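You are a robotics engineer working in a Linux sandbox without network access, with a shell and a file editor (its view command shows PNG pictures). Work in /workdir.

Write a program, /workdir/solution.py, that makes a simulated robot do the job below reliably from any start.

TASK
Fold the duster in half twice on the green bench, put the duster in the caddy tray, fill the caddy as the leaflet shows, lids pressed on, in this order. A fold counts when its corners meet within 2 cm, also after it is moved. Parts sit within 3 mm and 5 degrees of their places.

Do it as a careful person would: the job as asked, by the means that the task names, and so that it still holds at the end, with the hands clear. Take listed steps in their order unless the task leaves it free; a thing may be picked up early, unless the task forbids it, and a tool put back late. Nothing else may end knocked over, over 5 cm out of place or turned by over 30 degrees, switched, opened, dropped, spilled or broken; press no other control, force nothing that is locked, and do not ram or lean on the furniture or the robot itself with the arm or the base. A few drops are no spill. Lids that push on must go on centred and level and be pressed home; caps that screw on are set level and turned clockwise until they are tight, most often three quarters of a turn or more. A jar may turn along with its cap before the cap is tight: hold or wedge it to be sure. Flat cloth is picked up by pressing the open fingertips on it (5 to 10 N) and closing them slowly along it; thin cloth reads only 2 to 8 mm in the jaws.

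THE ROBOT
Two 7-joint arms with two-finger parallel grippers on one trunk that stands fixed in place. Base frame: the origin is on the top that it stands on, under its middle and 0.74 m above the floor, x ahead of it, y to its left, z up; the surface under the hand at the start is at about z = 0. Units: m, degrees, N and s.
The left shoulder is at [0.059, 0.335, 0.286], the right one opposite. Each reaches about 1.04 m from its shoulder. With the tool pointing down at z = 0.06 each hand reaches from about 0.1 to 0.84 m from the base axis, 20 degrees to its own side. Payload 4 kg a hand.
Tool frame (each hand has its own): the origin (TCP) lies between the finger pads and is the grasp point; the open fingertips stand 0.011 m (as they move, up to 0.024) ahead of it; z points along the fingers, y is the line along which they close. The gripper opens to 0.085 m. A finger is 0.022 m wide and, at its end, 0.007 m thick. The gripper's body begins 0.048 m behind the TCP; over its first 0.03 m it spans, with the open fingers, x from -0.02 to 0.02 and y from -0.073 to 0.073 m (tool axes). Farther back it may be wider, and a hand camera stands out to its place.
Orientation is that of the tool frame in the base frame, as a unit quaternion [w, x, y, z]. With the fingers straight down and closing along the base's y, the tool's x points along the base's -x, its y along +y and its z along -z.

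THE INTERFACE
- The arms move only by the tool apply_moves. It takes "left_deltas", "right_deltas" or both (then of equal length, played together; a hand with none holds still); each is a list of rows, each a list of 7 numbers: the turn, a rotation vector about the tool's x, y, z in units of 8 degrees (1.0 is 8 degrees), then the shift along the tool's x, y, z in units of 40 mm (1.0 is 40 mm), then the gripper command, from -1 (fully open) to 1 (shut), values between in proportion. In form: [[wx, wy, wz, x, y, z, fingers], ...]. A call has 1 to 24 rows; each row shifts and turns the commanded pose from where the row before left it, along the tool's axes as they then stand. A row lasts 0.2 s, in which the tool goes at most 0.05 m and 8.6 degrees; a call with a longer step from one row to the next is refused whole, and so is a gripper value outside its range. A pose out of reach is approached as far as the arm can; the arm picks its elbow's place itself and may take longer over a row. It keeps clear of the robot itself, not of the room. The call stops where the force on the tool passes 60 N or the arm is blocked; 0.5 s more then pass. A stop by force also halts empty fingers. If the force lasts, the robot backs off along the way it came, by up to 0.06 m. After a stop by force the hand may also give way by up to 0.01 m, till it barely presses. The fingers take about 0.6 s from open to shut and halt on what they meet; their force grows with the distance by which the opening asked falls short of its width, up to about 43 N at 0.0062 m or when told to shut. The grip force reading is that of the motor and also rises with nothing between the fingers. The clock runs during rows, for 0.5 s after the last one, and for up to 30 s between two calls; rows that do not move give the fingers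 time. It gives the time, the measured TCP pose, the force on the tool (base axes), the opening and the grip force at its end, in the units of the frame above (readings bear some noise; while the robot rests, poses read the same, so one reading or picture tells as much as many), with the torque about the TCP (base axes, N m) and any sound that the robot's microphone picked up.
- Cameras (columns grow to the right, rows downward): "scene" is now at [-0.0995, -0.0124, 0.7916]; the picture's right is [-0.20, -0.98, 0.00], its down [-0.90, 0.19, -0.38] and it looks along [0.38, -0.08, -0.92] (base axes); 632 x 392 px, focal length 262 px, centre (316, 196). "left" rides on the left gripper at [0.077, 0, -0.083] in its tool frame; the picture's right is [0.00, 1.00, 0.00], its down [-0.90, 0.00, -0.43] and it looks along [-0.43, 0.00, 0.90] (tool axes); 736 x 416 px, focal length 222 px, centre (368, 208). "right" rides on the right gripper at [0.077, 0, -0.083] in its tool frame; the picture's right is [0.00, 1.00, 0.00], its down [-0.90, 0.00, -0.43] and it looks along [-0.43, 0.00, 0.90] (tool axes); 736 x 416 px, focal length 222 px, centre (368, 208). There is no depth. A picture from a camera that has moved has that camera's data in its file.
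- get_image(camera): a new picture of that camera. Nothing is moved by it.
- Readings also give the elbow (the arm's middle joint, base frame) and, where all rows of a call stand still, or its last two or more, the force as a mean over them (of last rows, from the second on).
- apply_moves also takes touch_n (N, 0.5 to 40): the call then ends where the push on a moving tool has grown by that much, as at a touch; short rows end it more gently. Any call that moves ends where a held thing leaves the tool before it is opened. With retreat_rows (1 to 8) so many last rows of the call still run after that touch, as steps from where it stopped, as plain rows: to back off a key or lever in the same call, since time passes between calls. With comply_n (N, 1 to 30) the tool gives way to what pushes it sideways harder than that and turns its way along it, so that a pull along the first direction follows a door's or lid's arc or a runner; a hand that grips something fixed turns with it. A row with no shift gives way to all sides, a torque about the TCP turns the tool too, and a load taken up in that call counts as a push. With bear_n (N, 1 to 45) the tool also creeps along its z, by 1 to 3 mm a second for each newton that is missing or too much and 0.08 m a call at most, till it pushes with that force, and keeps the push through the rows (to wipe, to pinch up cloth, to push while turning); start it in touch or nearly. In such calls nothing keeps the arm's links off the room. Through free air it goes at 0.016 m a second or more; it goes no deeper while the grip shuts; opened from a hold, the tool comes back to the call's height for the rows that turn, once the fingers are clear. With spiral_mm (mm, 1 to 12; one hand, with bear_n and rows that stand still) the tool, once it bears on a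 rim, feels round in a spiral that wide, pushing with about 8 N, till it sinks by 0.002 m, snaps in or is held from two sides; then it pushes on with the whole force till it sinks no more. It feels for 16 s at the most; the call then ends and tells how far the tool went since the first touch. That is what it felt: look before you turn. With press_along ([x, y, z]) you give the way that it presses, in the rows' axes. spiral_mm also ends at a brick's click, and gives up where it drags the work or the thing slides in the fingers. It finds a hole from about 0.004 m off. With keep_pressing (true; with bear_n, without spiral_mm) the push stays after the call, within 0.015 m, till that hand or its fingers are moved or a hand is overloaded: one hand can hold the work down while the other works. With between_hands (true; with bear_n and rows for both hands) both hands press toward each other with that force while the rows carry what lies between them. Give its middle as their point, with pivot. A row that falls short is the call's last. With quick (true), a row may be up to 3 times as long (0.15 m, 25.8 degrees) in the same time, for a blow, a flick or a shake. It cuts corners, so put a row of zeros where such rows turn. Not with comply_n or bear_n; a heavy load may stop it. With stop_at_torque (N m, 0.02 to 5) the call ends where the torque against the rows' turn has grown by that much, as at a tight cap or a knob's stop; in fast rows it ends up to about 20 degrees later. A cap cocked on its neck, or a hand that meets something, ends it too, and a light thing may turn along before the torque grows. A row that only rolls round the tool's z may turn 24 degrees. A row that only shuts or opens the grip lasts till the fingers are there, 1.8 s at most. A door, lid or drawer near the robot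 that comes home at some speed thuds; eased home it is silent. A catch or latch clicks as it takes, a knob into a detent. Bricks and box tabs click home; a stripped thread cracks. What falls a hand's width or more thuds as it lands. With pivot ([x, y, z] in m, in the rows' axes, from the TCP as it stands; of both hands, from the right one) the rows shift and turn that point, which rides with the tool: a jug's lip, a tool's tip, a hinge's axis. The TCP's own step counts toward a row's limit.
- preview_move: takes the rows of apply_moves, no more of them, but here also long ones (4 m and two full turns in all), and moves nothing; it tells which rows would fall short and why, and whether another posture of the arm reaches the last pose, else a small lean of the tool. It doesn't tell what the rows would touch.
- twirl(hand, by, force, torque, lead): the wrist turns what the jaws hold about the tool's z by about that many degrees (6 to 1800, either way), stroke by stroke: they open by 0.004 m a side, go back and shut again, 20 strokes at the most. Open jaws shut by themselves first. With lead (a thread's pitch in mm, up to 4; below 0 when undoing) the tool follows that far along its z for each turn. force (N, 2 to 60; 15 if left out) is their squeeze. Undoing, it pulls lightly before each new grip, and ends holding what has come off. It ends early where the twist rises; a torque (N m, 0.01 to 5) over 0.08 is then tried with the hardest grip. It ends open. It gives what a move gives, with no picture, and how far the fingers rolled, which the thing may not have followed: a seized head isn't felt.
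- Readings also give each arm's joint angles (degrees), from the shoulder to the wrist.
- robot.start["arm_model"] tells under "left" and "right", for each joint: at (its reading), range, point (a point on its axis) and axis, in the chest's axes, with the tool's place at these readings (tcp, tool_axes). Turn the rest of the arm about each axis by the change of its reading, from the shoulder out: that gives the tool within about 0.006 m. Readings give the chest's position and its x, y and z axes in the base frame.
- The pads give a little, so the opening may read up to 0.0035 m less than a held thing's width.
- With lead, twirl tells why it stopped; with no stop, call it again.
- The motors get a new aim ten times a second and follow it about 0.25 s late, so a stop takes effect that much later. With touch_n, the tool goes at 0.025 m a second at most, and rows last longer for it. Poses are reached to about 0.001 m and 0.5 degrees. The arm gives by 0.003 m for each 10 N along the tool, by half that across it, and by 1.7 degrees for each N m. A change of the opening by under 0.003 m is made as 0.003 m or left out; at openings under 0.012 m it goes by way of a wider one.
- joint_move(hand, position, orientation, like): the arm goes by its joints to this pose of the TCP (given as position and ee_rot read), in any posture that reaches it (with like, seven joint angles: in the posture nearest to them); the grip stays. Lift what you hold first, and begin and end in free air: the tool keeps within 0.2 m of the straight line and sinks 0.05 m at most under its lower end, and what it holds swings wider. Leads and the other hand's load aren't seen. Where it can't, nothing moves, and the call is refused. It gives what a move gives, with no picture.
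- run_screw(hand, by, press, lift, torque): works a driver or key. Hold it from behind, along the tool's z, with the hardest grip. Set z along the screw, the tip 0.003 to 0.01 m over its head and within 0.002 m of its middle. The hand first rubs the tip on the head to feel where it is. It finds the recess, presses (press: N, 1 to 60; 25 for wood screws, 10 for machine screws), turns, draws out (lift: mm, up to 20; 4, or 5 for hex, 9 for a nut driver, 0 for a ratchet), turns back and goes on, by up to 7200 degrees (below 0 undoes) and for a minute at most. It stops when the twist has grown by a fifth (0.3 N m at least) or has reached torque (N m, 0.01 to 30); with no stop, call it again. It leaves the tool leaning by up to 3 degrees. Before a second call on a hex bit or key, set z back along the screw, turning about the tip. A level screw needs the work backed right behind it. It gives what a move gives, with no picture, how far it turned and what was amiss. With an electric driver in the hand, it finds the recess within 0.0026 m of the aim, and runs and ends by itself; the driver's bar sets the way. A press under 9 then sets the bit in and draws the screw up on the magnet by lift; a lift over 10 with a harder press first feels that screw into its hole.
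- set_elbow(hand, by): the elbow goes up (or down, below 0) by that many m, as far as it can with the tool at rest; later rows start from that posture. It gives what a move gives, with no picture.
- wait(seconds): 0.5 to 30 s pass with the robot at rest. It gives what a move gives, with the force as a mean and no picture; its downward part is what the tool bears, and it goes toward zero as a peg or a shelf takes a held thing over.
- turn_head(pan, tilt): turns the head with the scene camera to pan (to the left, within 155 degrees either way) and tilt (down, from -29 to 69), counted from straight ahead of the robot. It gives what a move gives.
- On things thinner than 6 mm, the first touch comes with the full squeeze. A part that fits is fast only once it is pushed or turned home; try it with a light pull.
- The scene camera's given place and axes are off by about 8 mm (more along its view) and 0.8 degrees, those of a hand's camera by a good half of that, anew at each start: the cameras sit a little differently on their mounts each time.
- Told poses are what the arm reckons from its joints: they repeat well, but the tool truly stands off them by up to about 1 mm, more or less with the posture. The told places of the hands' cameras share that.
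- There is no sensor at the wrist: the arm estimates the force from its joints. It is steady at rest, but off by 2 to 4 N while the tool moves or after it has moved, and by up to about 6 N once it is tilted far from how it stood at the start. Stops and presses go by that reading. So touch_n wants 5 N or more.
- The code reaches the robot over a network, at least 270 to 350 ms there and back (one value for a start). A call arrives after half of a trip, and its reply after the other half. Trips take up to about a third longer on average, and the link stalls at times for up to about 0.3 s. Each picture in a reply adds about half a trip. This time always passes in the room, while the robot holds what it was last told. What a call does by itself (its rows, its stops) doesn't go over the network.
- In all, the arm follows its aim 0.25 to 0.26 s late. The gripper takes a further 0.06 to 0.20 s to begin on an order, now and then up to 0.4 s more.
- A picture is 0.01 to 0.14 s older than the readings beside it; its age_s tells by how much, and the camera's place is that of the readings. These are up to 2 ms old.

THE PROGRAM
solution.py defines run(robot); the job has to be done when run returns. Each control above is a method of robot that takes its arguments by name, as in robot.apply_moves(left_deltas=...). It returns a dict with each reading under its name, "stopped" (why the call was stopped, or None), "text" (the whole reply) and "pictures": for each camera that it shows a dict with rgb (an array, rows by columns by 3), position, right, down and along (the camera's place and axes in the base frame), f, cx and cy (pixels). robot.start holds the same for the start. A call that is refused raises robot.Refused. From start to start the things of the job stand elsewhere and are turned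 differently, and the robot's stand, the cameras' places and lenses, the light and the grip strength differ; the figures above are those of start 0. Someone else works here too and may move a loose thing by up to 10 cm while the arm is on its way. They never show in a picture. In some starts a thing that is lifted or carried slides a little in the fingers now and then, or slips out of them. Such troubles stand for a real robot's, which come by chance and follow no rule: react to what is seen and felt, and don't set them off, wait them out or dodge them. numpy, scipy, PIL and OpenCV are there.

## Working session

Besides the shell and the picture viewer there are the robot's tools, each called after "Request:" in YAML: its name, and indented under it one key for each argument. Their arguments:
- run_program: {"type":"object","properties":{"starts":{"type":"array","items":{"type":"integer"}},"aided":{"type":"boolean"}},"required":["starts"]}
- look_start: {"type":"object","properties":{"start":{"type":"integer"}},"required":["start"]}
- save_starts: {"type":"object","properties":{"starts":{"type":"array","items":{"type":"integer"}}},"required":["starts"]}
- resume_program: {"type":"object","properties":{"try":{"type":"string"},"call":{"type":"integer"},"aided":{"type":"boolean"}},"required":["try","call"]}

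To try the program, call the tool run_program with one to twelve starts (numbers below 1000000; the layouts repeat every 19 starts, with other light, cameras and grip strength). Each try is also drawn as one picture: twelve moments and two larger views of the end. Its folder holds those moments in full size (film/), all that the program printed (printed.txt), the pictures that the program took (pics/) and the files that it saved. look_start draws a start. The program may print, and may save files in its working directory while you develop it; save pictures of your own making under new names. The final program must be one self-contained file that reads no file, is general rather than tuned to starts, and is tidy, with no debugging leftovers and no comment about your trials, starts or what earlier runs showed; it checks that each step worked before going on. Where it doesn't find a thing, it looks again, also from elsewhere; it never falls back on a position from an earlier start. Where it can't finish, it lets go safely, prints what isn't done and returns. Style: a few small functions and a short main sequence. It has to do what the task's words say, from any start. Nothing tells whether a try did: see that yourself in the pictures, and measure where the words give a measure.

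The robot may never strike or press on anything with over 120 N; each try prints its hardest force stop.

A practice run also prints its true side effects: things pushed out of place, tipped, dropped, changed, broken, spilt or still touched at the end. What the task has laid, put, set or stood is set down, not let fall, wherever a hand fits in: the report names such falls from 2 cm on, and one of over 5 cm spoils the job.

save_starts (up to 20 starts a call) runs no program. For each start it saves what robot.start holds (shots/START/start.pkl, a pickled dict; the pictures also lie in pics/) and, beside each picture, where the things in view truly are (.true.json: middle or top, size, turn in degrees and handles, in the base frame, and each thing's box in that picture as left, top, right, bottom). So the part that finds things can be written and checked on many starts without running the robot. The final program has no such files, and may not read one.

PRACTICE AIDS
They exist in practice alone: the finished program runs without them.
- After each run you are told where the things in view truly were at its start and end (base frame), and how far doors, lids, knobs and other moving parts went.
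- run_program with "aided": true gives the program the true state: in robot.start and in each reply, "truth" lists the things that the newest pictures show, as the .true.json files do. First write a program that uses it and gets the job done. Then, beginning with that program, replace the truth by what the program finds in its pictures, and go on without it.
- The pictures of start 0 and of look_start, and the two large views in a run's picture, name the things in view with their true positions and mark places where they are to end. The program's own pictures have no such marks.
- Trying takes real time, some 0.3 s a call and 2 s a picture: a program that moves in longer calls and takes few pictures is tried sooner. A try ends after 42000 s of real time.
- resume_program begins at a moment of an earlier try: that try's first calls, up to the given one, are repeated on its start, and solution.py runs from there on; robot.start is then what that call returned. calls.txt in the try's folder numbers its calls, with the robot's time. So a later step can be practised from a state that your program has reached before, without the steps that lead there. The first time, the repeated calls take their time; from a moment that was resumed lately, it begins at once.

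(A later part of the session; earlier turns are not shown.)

Request:
resume_program:
  try: "071_start10"
  call: 101
  aided: true

```text
start 10: the program ran to its end; ended at 260 s after 30 calls; force stops 0; side effects: duster is still touched; picture: runs/074_start10/film.png
truly, at the start (base frame, m): duster middle [0.441, 0.405, 0.019], its own corners [[0.345, 0.358, 0.005], [0.352, 0.431, 0.021], [0.513, 0.407, 0.001], [0.47, 0.313, 0.001]], 22% lying open; green bench top [0.375, -0.085, 0.0], turned 90.0 degrees; caddy tray top [0.415, -0.028, 0.018], turned 90.0 degrees; small oil bottle middle [0.475, -0.448, 0.015], turned -1.0 degrees; small cleaner bottle middle [0.471, -0.32, 0.053], turned -169.0 degrees; small cream bottle middle [0.401, -0.351, 0.053], turned 106.0 degrees; polish tin middle [0.228, 0.046, 0.026], turned 33.0 degrees; polish tin middle [0.195, -0.053, 0.022], turned -79.0 degrees; shine brush middle [0.222, -0.296, 0.028], turned 14.0 degrees; polish knob middle [0.265, -0.365, 0.035], turned 45.0 degrees; polish lid middle [0.199, -0.215, 0.015], turned -52.0 degrees; polish lid middle [0.208, -0.129, 0.017], turned -83.0 degrees; caddy leaflet middle [0.66, -0.137, 0.133], turned -85.0 degrees; care caddy middle [0.415, -0.107, 0.026], turned -90.0 degrees; caddy board middle [0.365, -0.155, 0.006], turned -90.0 degrees; leather coin purse middle [0.405, 0.596, 0.008], turned -4.0 degrees
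truly, at the end (base frame, m): duster middle [0.384, 0.286, 0.003], its own corners [[0.239, 0.243, 0.003], [0.427, 0.424, 0.005], [0.441, 0.433, 0.001], [0.24, 0.235, 0.001]], 48% lying open; green bench top [0.375, -0.085, 0.0], turned 90.0 degrees; caddy tray top [0.415, -0.028, 0.018], turned 90.0 degrees; small oil bottle middle [0.475, -0.448, 0.015], turned -1.0 degrees; polish tin middle [0.228, 0.046, 0.026], turned 33.0 degrees; polish tin middle [0.195, -0.053, 0.022], turned -79.0 degrees; shine brush middle [0.222, -0.296, 0.028], turned 14.0 degrees; polish knob middle [0.265, -0.365, 0.035], turned 45.0 degrees; polish lid middle [0.199, -0.215, 0.015], turned -52.0 degrees; polish lid middle [0.208, -0.129, 0.017], turned -83.0 degrees; leather coin purse middle [0.405, 0.596, 0.008], turned -4.0 degrees; balm tin middle [0.275, 0.596, 0.008], turned -85.0 degrees; care caddy middle [0.415, -0.107, 0.026], turned -90.0 degrees; brown mailer right inner wall middle [0.277, 0.692, 0.002], turned to 0.0 degrees (shut 90.0, open 0.0); caddy board middle [0.365, -0.155, 0.006], turned -90.0 degrees; brown mailer right wall top middle [0.277, 0.731, 0.002], turned to 0.0 degrees (shut 90.0, open 0.0)
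truly, parts that move: brown mailer right inner wall turns from 90 (shut) to 0 (open) degrees: 0 at the start, 0 to 0 on the way, 0 at the end; brown mailer right wall top turns from 90 (shut) to 0 (open) degrees: 0 at the start, 0 to 0 on the way, 0 at the end
```

Request:
resume_program:
  try: "071_start10"
  call: 101
  aided: true

```text
start 10: the program ran to its end; ended at 267 s after 37 calls; force stops 0; side effects: duster is still touched; picture: runs/075_start10/film.png
truly, at the start (base frame, m): duster middle [0.441, 0.405, 0.019], its own corners [[0.345, 0.358, 0.005], [0.352, 0.431, 0.021], [0.513, 0.407, 0.001], [0.47, 0.313, 0.001]], 22% lying open; green bench top [0.375, -0.085, 0.0], turned 90.0 degrees; caddy tray top [0.415, -0.028, 0.018], turned 90.0 degrees; small oil bottle middle [0.475, -0.448, 0.015], turned -1.0 degrees; small cleaner bottle middle [0.471, -0.32, 0.053], turned -169.0 degrees; small cream bottle middle [0.401, -0.351, 0.053], turned 106.0 degrees; polish tin middle [0.228, 0.046, 0.026], turned 33.0 degrees; polish tin middle [0.195, -0.053, 0.022], turned -79.0 degrees; shine brush middle [0.222, -0.296, 0.028], turned 14.0 degrees; polish knob middle [0.265, -0.365, 0.035], turned 45.0 degrees; polish lid middle [0.199, -0.215, 0.015], turned -52.0 degrees; polish lid middle [0.208, -0.129, 0.017], turned -83.0 degrees; caddy leaflet middle [0.66, -0.137, 0.133], turned -85.0 degrees; care caddy middle [0.415, -0.107, 0.026], turned -90.0 degrees; caddy board middle [0.365, -0.155, 0.006], turned -90.0 degrees; leather coin purse middle [0.405, 0.596, 0.008], turned -4.0 degrees
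truly, at the end (base frame, m): duster middle [0.341, 0.215, 0.005], its own corners [[0.272, 0.292, 0.005], [0.286, 0.286, 0.001], [0.27, 0.285, 0.002], [0.271, 0.287, 0.004]], 26% lying open; green bench top [0.375, -0.085, 0.0], turned 90.0 degrees; caddy tray top [0.415, -0.028, 0.018], turned 90.0 degrees; polish tin middle [0.228, 0.046, 0.026], turned 33.0 degrees; polish tin middle [0.195, -0.053, 0.022], turned -79.0 degrees; shine brush middle [0.222, -0.296, 0.028], turned 14.0 degrees; polish knob middle [0.265, -0.365, 0.035], turned 45.0 degrees; polish lid middle [0.199, -0.215, 0.015], turned -52.0 degrees; polish lid middle [0.208, -0.129, 0.017], turned -83.0 degrees; care caddy middle [0.415, -0.107, 0.026], turned -90.0 degrees; caddy board middle [0.365, -0.155, 0.006], turned -90.0 degrees; leather coin purse middle [0.405, 0.596, 0.008], turned -4.0 degrees; caddy leaflet middle [0.66, -0.137, 0.133], turned -85.0 degrees
truly, parts that move: brown mailer right inner wall turns from 90 (shut) to 0 (open) degrees: 0 at the start, 0 to 0 on the way, 0 at the end
```

```bash
cd /workdir && python3 dev/t_steps.py 072 073 074 075
```

```text
072 ACT both=1,lo=66,ro=66,lf=7,inl=20
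# start 19 [0.0456,0.0452] u [-150,145,151,-144] v [23,14,18,20] z [3,5,1,1]
# left 23 [0.0036,0.006] u [-121,116,134,-118] v [22,14,11,19] z [3,4,1,1]
hung 26 [0.0036,0.0056] [[-10,31,49],[11,20,47],[5,1,16],[6,19,45]]
laid 28 [0.0036,0.0056] [[-115,33,2],[-101,26,1],[-141,7,7],[-114,26,1]]
073 ACT both=1,pre=22,lf=6,inl=20
# start 19 [0.0456,0.0452] u [-149,146,152,-143] v [23,14,17,20] z [3,5,1,1]
# right 23 [0.0404,0.0208] u [-149,147,152,-143] v [13,12,16,12] z [3,5,1,1]
# left 27 [0.0023,0.0032] u [-132,129,146,-137] v [19,18,15,11] z [3,5,1,1]
074 ACT both=1,pre=0,re=30,lf=6,inl=20
# start 19 [0.0456,0.0452] u [-149,145,152,-143] v [22,14,18,20] z [3,5,1,1]
# right 26 [0.0404,0.0304] u [-152,145,151,-145] v [12,2,6,11] z [3,4,1,1]
# left 30 [0.0023,0.0032] u [-132,129,145,-137] v [20,14,10,14] z [3,5,1,1]
075 ACT up=30
# start 20 [0.0456,0.0452] u [-149,146,152,-143] v [28,19,23,25] z [3,5,1,1]
# left 30 [0.0068,0.0048] u [-136,128,134,-133] v [24,20,23,21] z [3,4,1,1]
# lifted 32 [0.0036,0.0048] u [-135,125,131,-132] v [25,23,25,22] z [3,4,1,1]
hung 35 [0.0036,0.0044] [[-10,27,34],[6,18,34],[-1,22,29],[-3,20,30]]
laid 37 [0.0036,0.0044] [[-132,34,5],[-118,28,1],[-134,27,2],[-133,29,4]]
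```

```bash
cd /workdir && cat > dev/t_gate.py <<'E'
import sys; sys.path.insert(0,'/workdir/dev')
from views import *
def reach(picture,tips):
    along=unit(level(tips[0]-tips[1])); out=np.arange(0.08,0.16,0.001)[:,None]; res=[]
    for side in (-1,1):
        strips=level(tips[0],0.004)+side*out*np.cross(Z,along)-np.arange(0,0.02,0.004)[:,None,None]*along
        red=redness(sample(picture.rgb,picture.project(strips)))>0.25
        res.append(np.median(out[red.argmax(axis=1)]))
    return np.array(res)
for run in sorted(sum([glob.glob(f'/workdir/runs/{x}_start*') for x in sys.argv[1:]],[])):
    L=open(run+'/log.txt').read()
    if ' L 2 ' not in L: continue
    r,L=opened(run); i=L.rindex('VIEW',0,L.index(' L 2 ')); M=L[i:]
    m=list(re.finditer(r'pinched (\d+) .*?(\[\[.*\]\])',M[:M.find('hung')]))
    if not m: continue
    m=m[-1]; j=[j for j,x in enumerate(r.shots) if x['cam']=='left' and x['call']<=int(m[1])][-1]; p=r.pic(j); tips=tips_of(r.rig)
    g=re.findall(r'GAP (\d+)',M)[:2]
    print(run.split('/')[-1].replace('_start','/'),re.search(r'(\[\d+,\d+,\d+,\d+\]) bl (\S+) w (\d+) hem (\d+).*GAP (\S+)',M.splitlines()[0]).expand(r'\1 w\3 h\4 \5'),(reach(p,tips)*1000).round().astype(int),'r'*('regrip' in M[:M.find('hung')]),*g)
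E
python3 dev/t_gate.py 037 040 042 047 048 049 050 063 2>&1 | tail -70
```

```text
037/285 [147,294,146,291] w2 h6 [4,3] [126 127]  13 9
037/286 [148,299,148,294] w2 h10 [4,7] [126 130]  19 15
037/287 [150,296,148,291] w1 h7 [6,7] [126 129]  13 7
037/288 [147,293,149,294] w2 h6 [4,18] [117 126] r 25 22
037/289 [294,145,296,147] w2 h4 [2,3] [129 128]  16 15
037/290 [149,289,148,289] w2 h4 [42,7] [127 127] r 77 77
037/292 [149,297,146,291] w3 h7 [5,5] [126 130]  12 11
037/293 [147,298,146,291] w2 h8 [7,5] [123 129]  14 9
037/301 [146,297,146,293] w2 h6 [11,5] [111 130]  24 32
037/303 [143,294,150,296] w4 h7 [12,3] [127 125] r 19
040/324 [147,296,148,296] w1 h5 [5,5] [129 124] r
040/326 [147,300,145,291] w3 h11 [8,6] [126 126]  80
040/339 [148,295,147,294] w2 h4 [5,7] [133 116]  24 26
040/341 [146,293,149,296] w2 h4 [5,4] [130 122]  51 51
042/381 [146,294,150,296] w3 h4 [5,4] [130 128]  16 23
042/383 [298,144,291,150] w3 h8 [8,25] [120 131]  22 22
042/392 [148,301,148,291] w1 h9 [10,7] [115 130]  42 18
042/396 [147,296,149,293] w2 h7 [5,7] [127 130]  14 11
042/402 [149,299,144,293] w2 h8 [9,4] [123 132]  14 10
042/411 [148,296,149,297] w1 h4 [8,7] [128 130]  15 15
042/415 [145,298,150,296] w2 h6 [9,5] [118 131]  33 20
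042/417 [147,294,148,296] w2 h6 [4,5] [127 128]  18 17
042/430 [147,296,147,292] w2 h4 [4,8] [129 111]  56
047/107 [148,297,149,294] w2 h4 [6,5] [131 129]  17
047/111 [297,149,294,145] w3 h6 [10,5] [129 113]  15
047/113 [147,299,146,294] w3 h8 [5,8] [129 116]  14
047/58 [146,300,148,293] w1 h8 [17,5] [111 125] r 41 42
047/75 [297,148,295,142] w4 h6 [8,6] [131 119]  21
047/96 [145,296,149,290] w2 h4 [3,5] [127 124]  20
048/118 [147,294,148,293] w1 h4 [2,5] [129 129]  13 16
048/124 [148,293,150,295] w1 h4 [5,3] [114 113] r 41 41
048/126 [147,295,147,296] w2 h5 [9,7] [131 119]  13 10
048/127 [148,294,149,296] w2 h5 [4,5] [128 129]  14 12
048/145 [146,298,147,295] w3 h8 [9,7] [116 126]  27 25
048/164 [148,295,147,295] w3 h5 [10,7] [120 118] r 36 34
049/132 [298,145,293,145] w3 h8 [10,8] [129 116]  15 20
050/126 [145,297,149,293] w3 h7 [9,5] [127 124]  15 11
050/130 [303,148,293,145] w4 h10 [17,12] [116 129]  29 26
050/149 [147,299,148,293] w3 h6 [11,7] [129 119]  13 11
050/170 [146,301,145,293] w3 h8 [9,9] [131 116]  19 19
063/115 [149,300,147,294] w1 h10 [9,11] [114 131]  25 23
063/130 [297,148,295,145] w2 h8 [8,6] [129 115]  12 17
063/134 [298,148,295,148] w1 h8 [6,6] [124 130]  15 14
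063/145 [144,297,149,295] w3 h7 [9,7] [130 114]  16 18
063/151 [296,147,295,147] w2 h4 [5,10] [131 132]  20 19
063/164 [148,300,149,294] w1 h7 [10,7] [126 132]  18 17
063/170 [147,295,149,295] w3 h5 [7,6] [130 126]  14 22
063/183 [147,297,147,291] w4 h5 [7,5] [131 114]  36 35
```

```bash
cd /workdir && grep -h regrip runs/0[3-6]*/log.txt | sed 's/.*ACT//' | sort | uniq -c; grep -E 'VIEW' runs/063_start170/log.txt | grep -E 'GAP [0-9]' | head -3 | cut -c1-120;  for r in 042_start381 049_start132 063_start130 048_start118 071_start6; do grep -E 'VIEW' runs/$r/log.txt | grep -E 'GAP [0-9]' | sed -n 2p | cut -c9-150; done; cat > dev/exp27.py <<'E'
import fcntl
def pop():
    with open('/workdir/dev/queue.txt','r+') as f:
        fcntl.flock(f,fcntl.LOCK_EX); L=f.read().splitlines(); f.seek(0); f.truncate(); f.write('\n'.join(L[1:])+'\n')
    return L[0].split()
EX=dict(t0=5,t1=15,f=5,o=42,a=9,b=27,again=0)
def stow(rig, view):
    corner = view.quad[np.argmax(view.quad @ view.folds().sum(axis=0))]
    way = unit(level(corner - view.middle))
    def held(point, height, angle, tilt):
        return {"right": (level(point, height), angle + 270, 0, -tilt)}
    path = (-0.1, 0.175, 0.09, -70, 20), (-0.08, 0.072, 0.09, -62, 25), (0.002, 0.031, 0.06, -34, 28), (0.05, 0.022, 0.031, -38, 25)
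    grip, shut, *moves = holding(rig, [held(corner - EX['a']/1000 * way, 0, bearing(way), EX['t0']), held(corner - EX['b']/1000 * way, 0.005, bearing(way), EX['t1']),
                                       held(corner, 0.03, bearing(way), 15),
                                       *(held(apply(rig.room.caddy, (x, y, 0)), *rest) for x, y, *rest in path)], square=True)
    off = stepped(moves[-1], 0.008 * heading(-45), 0.012 * heading(-45) + 0.02 * Z, 0.06 * Z)
    stand_aside(rig)
    come_down(rig, view, grip, moves + off, EX['o']/1000)
    log('  force',rig.force('right'))
    shut_on(rig, ["right"], EX['f'], shut); cnote(rig, '# right', ["right"], 'right')
    carry(rig, moves[:1], 0.08); cnote(rig, '# right', ["right"], 'right')
    carry(rig, moves[1:3], 0.08); cnote(rig, '# right', ["right"], 'right')
    carry(rig, moves[3:], 0.07); cnote(rig, '# right', ["right"], 'right')
@guarded
def run(robot):
    src,*args=pop(); rig,m=resumed(robot,src); log('ACT',','.join(args)); EX.update({a.split('=')[0]:float(a.split('=')[1]) for a in args})
    view=overview(rig,m); vnote(rig,view); stow(rig,view)
E
bash dev/build.sh dev/notes.py dev/exp_res.py dev/exp27.py; printf '063_start170 f=5\n063_start170 t0=9 t1=20 f=8\n063_start170 o=54 a=13 b=37 t0=6 t1=17 f=8\n' > dev/queue.txt
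```

```text
     17  regripl
[ 1522] VIEW 334 t 675 L 4 [344,318] [146,151,146,150] bl [2,4,2,3] w 2 hem 6 open 0.26 GAP 14 [[-13,-3,4],[-12,-6,2],[0
[ 1657] VIEW 353 t 716 L None [411,70] [162,159,147,144] bl [1,9,5,5] w 4 hem 16 open 0.27 GAP 22 [[-8,-20,21],[-8,-10,2
VIEW 349 t 711 L None [369,78] [161,157,147,147] bl [1,11,5,8] w 2 hem 18 open 0.27 GAP 23 [[-16,-17,20],[-13,-9,19],[0,0,20],[-12,-18,23]]
VIEW 199 t 439 L 4 [412,75] [161,158,148,149] bl [5,11,4,9] w 4 hem 15 open 0.27 GAP 20 [[12,16,19],[4,8,19],[0,0,23],[10,-1,27]]
VIEW 195 t 438 L 4 [412,75] [162,157,146,148] bl [4,12,5,6] w 2 hem 13 open 0.28 GAP 17 [[10,14,19],[1,3,19],[0,0,21],[8,-2,25]]
VIEW 171 t 354 L 4 [417,78] [155,157,147,147] bl [1,9,6,4] w 2 hem 11 open 0.27 GAP 16 [[2,-3,24],[10,6,19],[0,0,20],[-2,-4,22]]
VIEW 165 t 362 L 4 [420,81] [160,161,146,147] bl [2,13,5,4] w 2 hem 13 open 0.27 GAP 24 [[7,1,24],[18,11,19],[0,0,19],[-1,-4,21]]
DUPLICATES ['stow', 'run']
```

Request:
resume_program:
  try: "063_start170"
  call: 334
  aided: true

```text
start 170: the program ran to its end; ended at 713 s after 25 calls; force stops 0; side effects: duster is still touched; picture: runs/076_start170/film.png
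truly, at the start (base frame, m): duster middle [0.341, 0.354, 0.02], its own corners [[0.29, 0.325, 0.001], [0.259, 0.388, 0.008], [0.353, 0.327, 0.05], [0.395, 0.26, 0.001]], 20% lying open; green bench top [0.375, -0.135, 0.0], turned 90.0 degrees; caddy tray top [0.415, -0.078, 0.018], turned 90.0 degrees; small oil bottle middle [0.391, -0.481, 0.015], turned 0.0 degrees; small cleaner bottle middle [0.509, -0.429, 0.053], turned -2.0 degrees; small cream bottle middle [0.413, -0.37, 0.053], turned 23.0 degrees; polish tin middle [0.219, -0.016, 0.026], turned 172.0 degrees; polish tin middle [0.211, -0.095, 0.026], turned 57.0 degrees; shine brush middle [0.2, -0.347, 0.027], turned -177.0 degrees; polish knob middle [0.297, -0.395, 0.035], turned -90.0 degrees; polish lid middle [0.25, -0.267, 0.017], turned 90.0 degrees; polish lid middle [0.207, -0.188, 0.017], turned 166.0 degrees; caddy leaflet middle [0.671, -0.203, 0.133], turned -87.0 degrees; care caddy middle [0.415, -0.157, 0.026], turned -90.0 degrees; caddy board middle [0.365, -0.205, 0.006], turned -90.0 degrees
truly, at the end (base frame, m): duster middle [0.407, -0.082, 0.022], its own corners [[0.328, -0.028, 0.021], [0.329, -0.017, 0.021], [0.338, -0.007, 0.02], [0.331, -0.027, 0.024]], 26% lying open; green bench top [0.375, -0.135, 0.0], turned 90.0 degrees; caddy tray top [0.415, -0.078, 0.018], turned 90.0 degrees; small oil bottle middle [0.391, -0.481, 0.015], turned 0.0 degrees; small cleaner bottle middle [0.509, -0.429, 0.053], turned -2.0 degrees; small cream bottle middle [0.413, -0.37, 0.053], turned 23.0 degrees; polish tin middle [0.219, -0.016, 0.026], turned 172.0 degrees; polish tin middle [0.211, -0.095, 0.026], turned 57.0 degrees; shine brush middle [0.2, -0.347, 0.027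], turned -177.0 degrees; polish knob middle [0.297, -0.395, 0.035], turned -90.0 degrees; polish lid middle [0.25, -0.267, 0.017], turned 90.0 degrees; polish lid middle [0.207, -0.188, 0.017], turned 166.0 degrees; care caddy middle [0.415, -0.157, 0.026], turned -90.0 degrees; caddy board middle [0.365, -0.205, 0.006], turned -90.0 degrees; caddy leaflet middle [0.671, -0.203, 0.133], turned -87.0 degrees; leather coin purse middle [0.405, 0.546, 0.008], turned -4.0 degrees
truly, parts that move: brown mailer right inner wall turns from 90 (shut) to 0 (open) degrees: 0 at the start, 0 to 0 on the way, 0 at the end; brown mailer right lid wing turns from 90 (shut) to 0 (open) degrees: 0 at the start, 0 to 0 on the way, 0 at the end; brown mailer right outer wall turns from 90 (shut) to 0 (open) degrees: -0 at the start, -0 to -0 on the way, -0 at the end
```

Request:
resume_program:
  try: "063_start170"
  call: 334
  aided: true

```text
start 170: the program ran to its end; ended at 713 s after 25 calls; force stops 0; side effects: duster is still touched; picture: runs/077_start170/film.png
truly, at the start (base frame, m): duster middle [0.341, 0.354, 0.02], its own corners [[0.29, 0.325, 0.001], [0.259, 0.388, 0.008], [0.353, 0.327, 0.05], [0.395, 0.26, 0.001]], 20% lying open; green bench top [0.375, -0.135, 0.0], turned 90.0 degrees; caddy tray top [0.415, -0.078, 0.018], turned 90.0 degrees; small oil bottle middle [0.391, -0.481, 0.015], turned 0.0 degrees; small cleaner bottle middle [0.509, -0.429, 0.053], turned -2.0 degrees; small cream bottle middle [0.413, -0.37, 0.053], turned 23.0 degrees; polish tin middle [0.219, -0.016, 0.026], turned 172.0 degrees; polish tin middle [0.211, -0.095, 0.026], turned 57.0 degrees; shine brush middle [0.2, -0.347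, 0.027], turned -177.0 degrees; polish knob middle [0.297, -0.395, 0.035], turned -90.0 degrees; polish lid middle [0.25, -0.267, 0.017], turned 90.0 degrees; polish lid middle [0.207, -0.188, 0.017], turned 166.0 degrees; caddy leaflet middle [0.671, -0.203, 0.133], turned -87.0 degrees; care caddy middle [0.415, -0.157, 0.026], turned -90.0 degrees; caddy board middle [0.365, -0.205, 0.006], turned -90.0 degrees
truly, at the end (base frame, m): duster middle [0.407, -0.077, 0.022], its own corners [[0.333, -0.014, 0.023], [0.333, -0.011, 0.021], [0.34, -0.004, 0.019], [0.337, -0.012, 0.024]], 26% lying open; green bench top [0.375, -0.135, 0.0], turned 90.0 degrees; caddy tray top [0.415, -0.078, 0.018], turned 90.0 degrees; small oil bottle middle [0.391, -0.481, 0.015], turned 0.0 degrees; small cleaner bottle middle [0.509, -0.429, 0.053], turned -2.0 degrees; small cream bottle middle [0.413, -0.37, 0.053], turned 23.0 degrees; polish tin middle [0.219, -0.016, 0.026], turned 172.0 degrees; polish tin middle [0.211, -0.095, 0.026], turned 57.0 degrees; shine brush middle [0.2, -0.347, 0.027], turned -177.0 degrees; polish knob middle [0.297, -0.395, 0.035], turned -90.0 degrees; polish lid middle [0.25, -0.267, 0.017], turned 90.0 degrees; polish lid middle [0.207, -0.188, 0.017], turned 166.0 degrees; care caddy middle [0.415, -0.157, 0.026], turned -90.0 degrees; caddy board middle [0.365, -0.205, 0.006], turned -90.0 degrees; caddy leaflet middle [0.671, -0.203, 0.133], turned -87.0 degrees; leather coin purse middle [0.405, 0.546, 0.008], turned -4.0 degrees
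```

Request:
resume_program:
  try: "063_start170"
  call: 334
  aided: true

```text
start 170: the program ran to its end; ended at 714 s after 25 calls; force stops 0; side effects: duster is still touched; picture: runs/078_start170/film.png
truly, at the start (base frame, m): duster middle [0.341, 0.354, 0.02], its own corners [[0.29, 0.325, 0.001], [0.259, 0.388, 0.008], [0.353, 0.327, 0.05], [0.395, 0.26, 0.001]], 20% lying open; green bench top [0.375, -0.135, 0.0], turned 90.0 degrees; caddy tray top [0.415, -0.078, 0.018], turned 90.0 degrees; small oil bottle middle [0.391, -0.481, 0.015], turned 0.0 degrees; small cleaner bottle middle [0.509, -0.429, 0.053], turned -2.0 degrees; small cream bottle middle [0.413, -0.37, 0.053], turned 23.0 degrees; polish tin middle [0.219, -0.016, 0.026], turned 172.0 degrees; polish tin middle [0.211, -0.095, 0.026], turned 57.0 degrees; shine brush middle [0.2, -0.347, 0.027], turned -177.0 degrees; polish knob middle [0.297, -0.395, 0.035], turned -90.0 degrees; polish lid middle [0.25, -0.267, 0.017], turned 90.0 degrees; polish lid middle [0.207, -0.188, 0.017], turned 166.0 degrees; caddy leaflet middle [0.671, -0.203, 0.133], turned -87.0 degrees; care caddy middle [0.415, -0.157, 0.026], turned -90.0 degrees; caddy board middle [0.365, -0.205, 0.006], turned -90.0 degrees
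truly, at the end (base frame, m): duster middle [0.409, -0.08, 0.023], its own corners [[0.334, -0.021, 0.021], [0.335, -0.01, 0.021], [0.344, -0.002, 0.021], [0.337, -0.02, 0.024]], 26% lying open; green bench top [0.375, -0.135, 0.0], turned 90.0 degrees; caddy tray top [0.415, -0.078, 0.018], turned 90.0 degrees; small oil bottle middle [0.391, -0.481, 0.015], turned 0.0 degrees; small cleaner bottle middle [0.509, -0.429, 0.053], turned -2.0 degrees; small cream bottle middle [0.413, -0.37, 0.053], turned 23.0 degrees; polish tin middle [0.219, -0.016, 0.026], turned 172.0 degrees; polish tin middle [0.211, -0.095, 0.026], turned 57.0 degrees; shine brush middle [0.2, -0.347, 0.027], turned -177.0 degrees; polish knob middle [0.297, -0.395, 0.035], turned -90.0 degrees; polish lid middle [0.25, -0.267, 0.017], turned 90.0 degrees; polish lid middle [0.207, -0.188, 0.017], turned 166.0 degrees; care caddy middle [0.415, -0.157, 0.026], turned -90.0 degrees; caddy board middle [0.365, -0.205, 0.006], turned -90.0 degrees; caddy leaflet middle [0.671, -0.203, 0.133], turned -87.0 degrees; leather coin purse middle [0.405, 0.546, 0.008], turned -4.0 degrees
```

```bash
cd /workdir && cat > dev/t_st2.py <<'E'
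import sys,re; sys.path.insert(0,'/workdir/dev')
from t_top import *
out=[]
for x in sys.argv[1:]:
    run=glob.glob(f'runs/{x}_start*')[0]; L=open(run+'/log.txt').read(); r=Rec(ns,run); I=[j for j,s in enumerate(r.shots) if s['cam']=='right']
    print(x,*re.findall(r'ACT.*|force.*|shut.*|CRASH.*|GAP.*',L))
    for n,w,C in re.findall(r'# right (\d+) (\S+) (\S+)',L):
        C=np.array(eval(C)); print('   ',w,(C-C[2]).tolist())
        j=[j for j in I if r.shots[j]['call']<=int(n)][-1]; im=cv2.resize(bgr(r.pic(j))[0:330,168:568],None,fx=.8,fy=.8); cv2.putText(im,x+' '+n,(3,12),0,.45,(255,255,255),1); out.append(im)
cv2.imwrite('v/a.png',grid(out,4))
E
python3 dev/t_st2.py 076 077 078
```

```text
076 ACT f=5 GAP 14 [[-13,-3,4],[-12,-6,2],[0,0,1],[-10,-4,6]] force [-0.4, -3.2, -0.8] shut 18 [(0.0035, 16)]
    [0.0035] [[-12, -4, 3], [-11, -6, 1], [0, 0, 0], [-9, -5, 5]]
    [0.0032] [[-11, -5, 3], [-11, -5, 1], [0, 0, 0], [-8, -6, 5]]
    [0.0032] [[-22, -10, 3], [-13, -2, 0], [0, 0, 0], [-21, -10, 7]]
    [0.0032] [[-10, -21, 1], [-9, -10, 1], [0, 0, 0], [-7, -20, 4]]
077 ACT t0=9,t1=20,f=8 GAP 14 [[-13,-3,4],[-12,-6,2],[0,0,1],[-10,-4,6]] force [-0.3, -2.3, -0.8] shut 18 [(0.0029, 20)]
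    [0.0029] [[-11, -6, 3], [-11, -5, 1], [0, 0, 0], [-8, -6, 5]]
    [0.0029] [[-12, -5, 3], [-12, -5, 2], [0, 0, 0], [-8, -6, 5]]
    [0.0029] [[-16, -2, 2], [-13, 0, 0], [0, 0, 0], [-14, -3, 6]]
    [0.0029] [[-7, -10, 4], [-7, -7, 2], [0, 0, 0], [-3, -8, 5]]
078 ACT o=54,a=13,b=37,t0=6,t1=17,f=8 GAP 14 [[-13,-3,4],[-12,-6,2],[0,0,1],[-10,-4,6]] force [-1.1, -2.9, -0.5] shut 18 [(0.0032, 17)]
    [0.0032] [[-12, -3, 3], [-11, -5, 1], [0, 0, 0], [-9, -4, 5]]
    [0.0032] [[-11, -6, 3], [-11, -5, 1], [0, 0, 0], [-8, -7, 5]]
    [0.0032] [[-24, -9, 5], [-14, 0, 2], [0, 0, 0], [-23, -9, 10]]
    [0.0032] [[-10, -19, 0], [-9, -8, 0], [0, 0, 0], [-7, -18, 3]]
```

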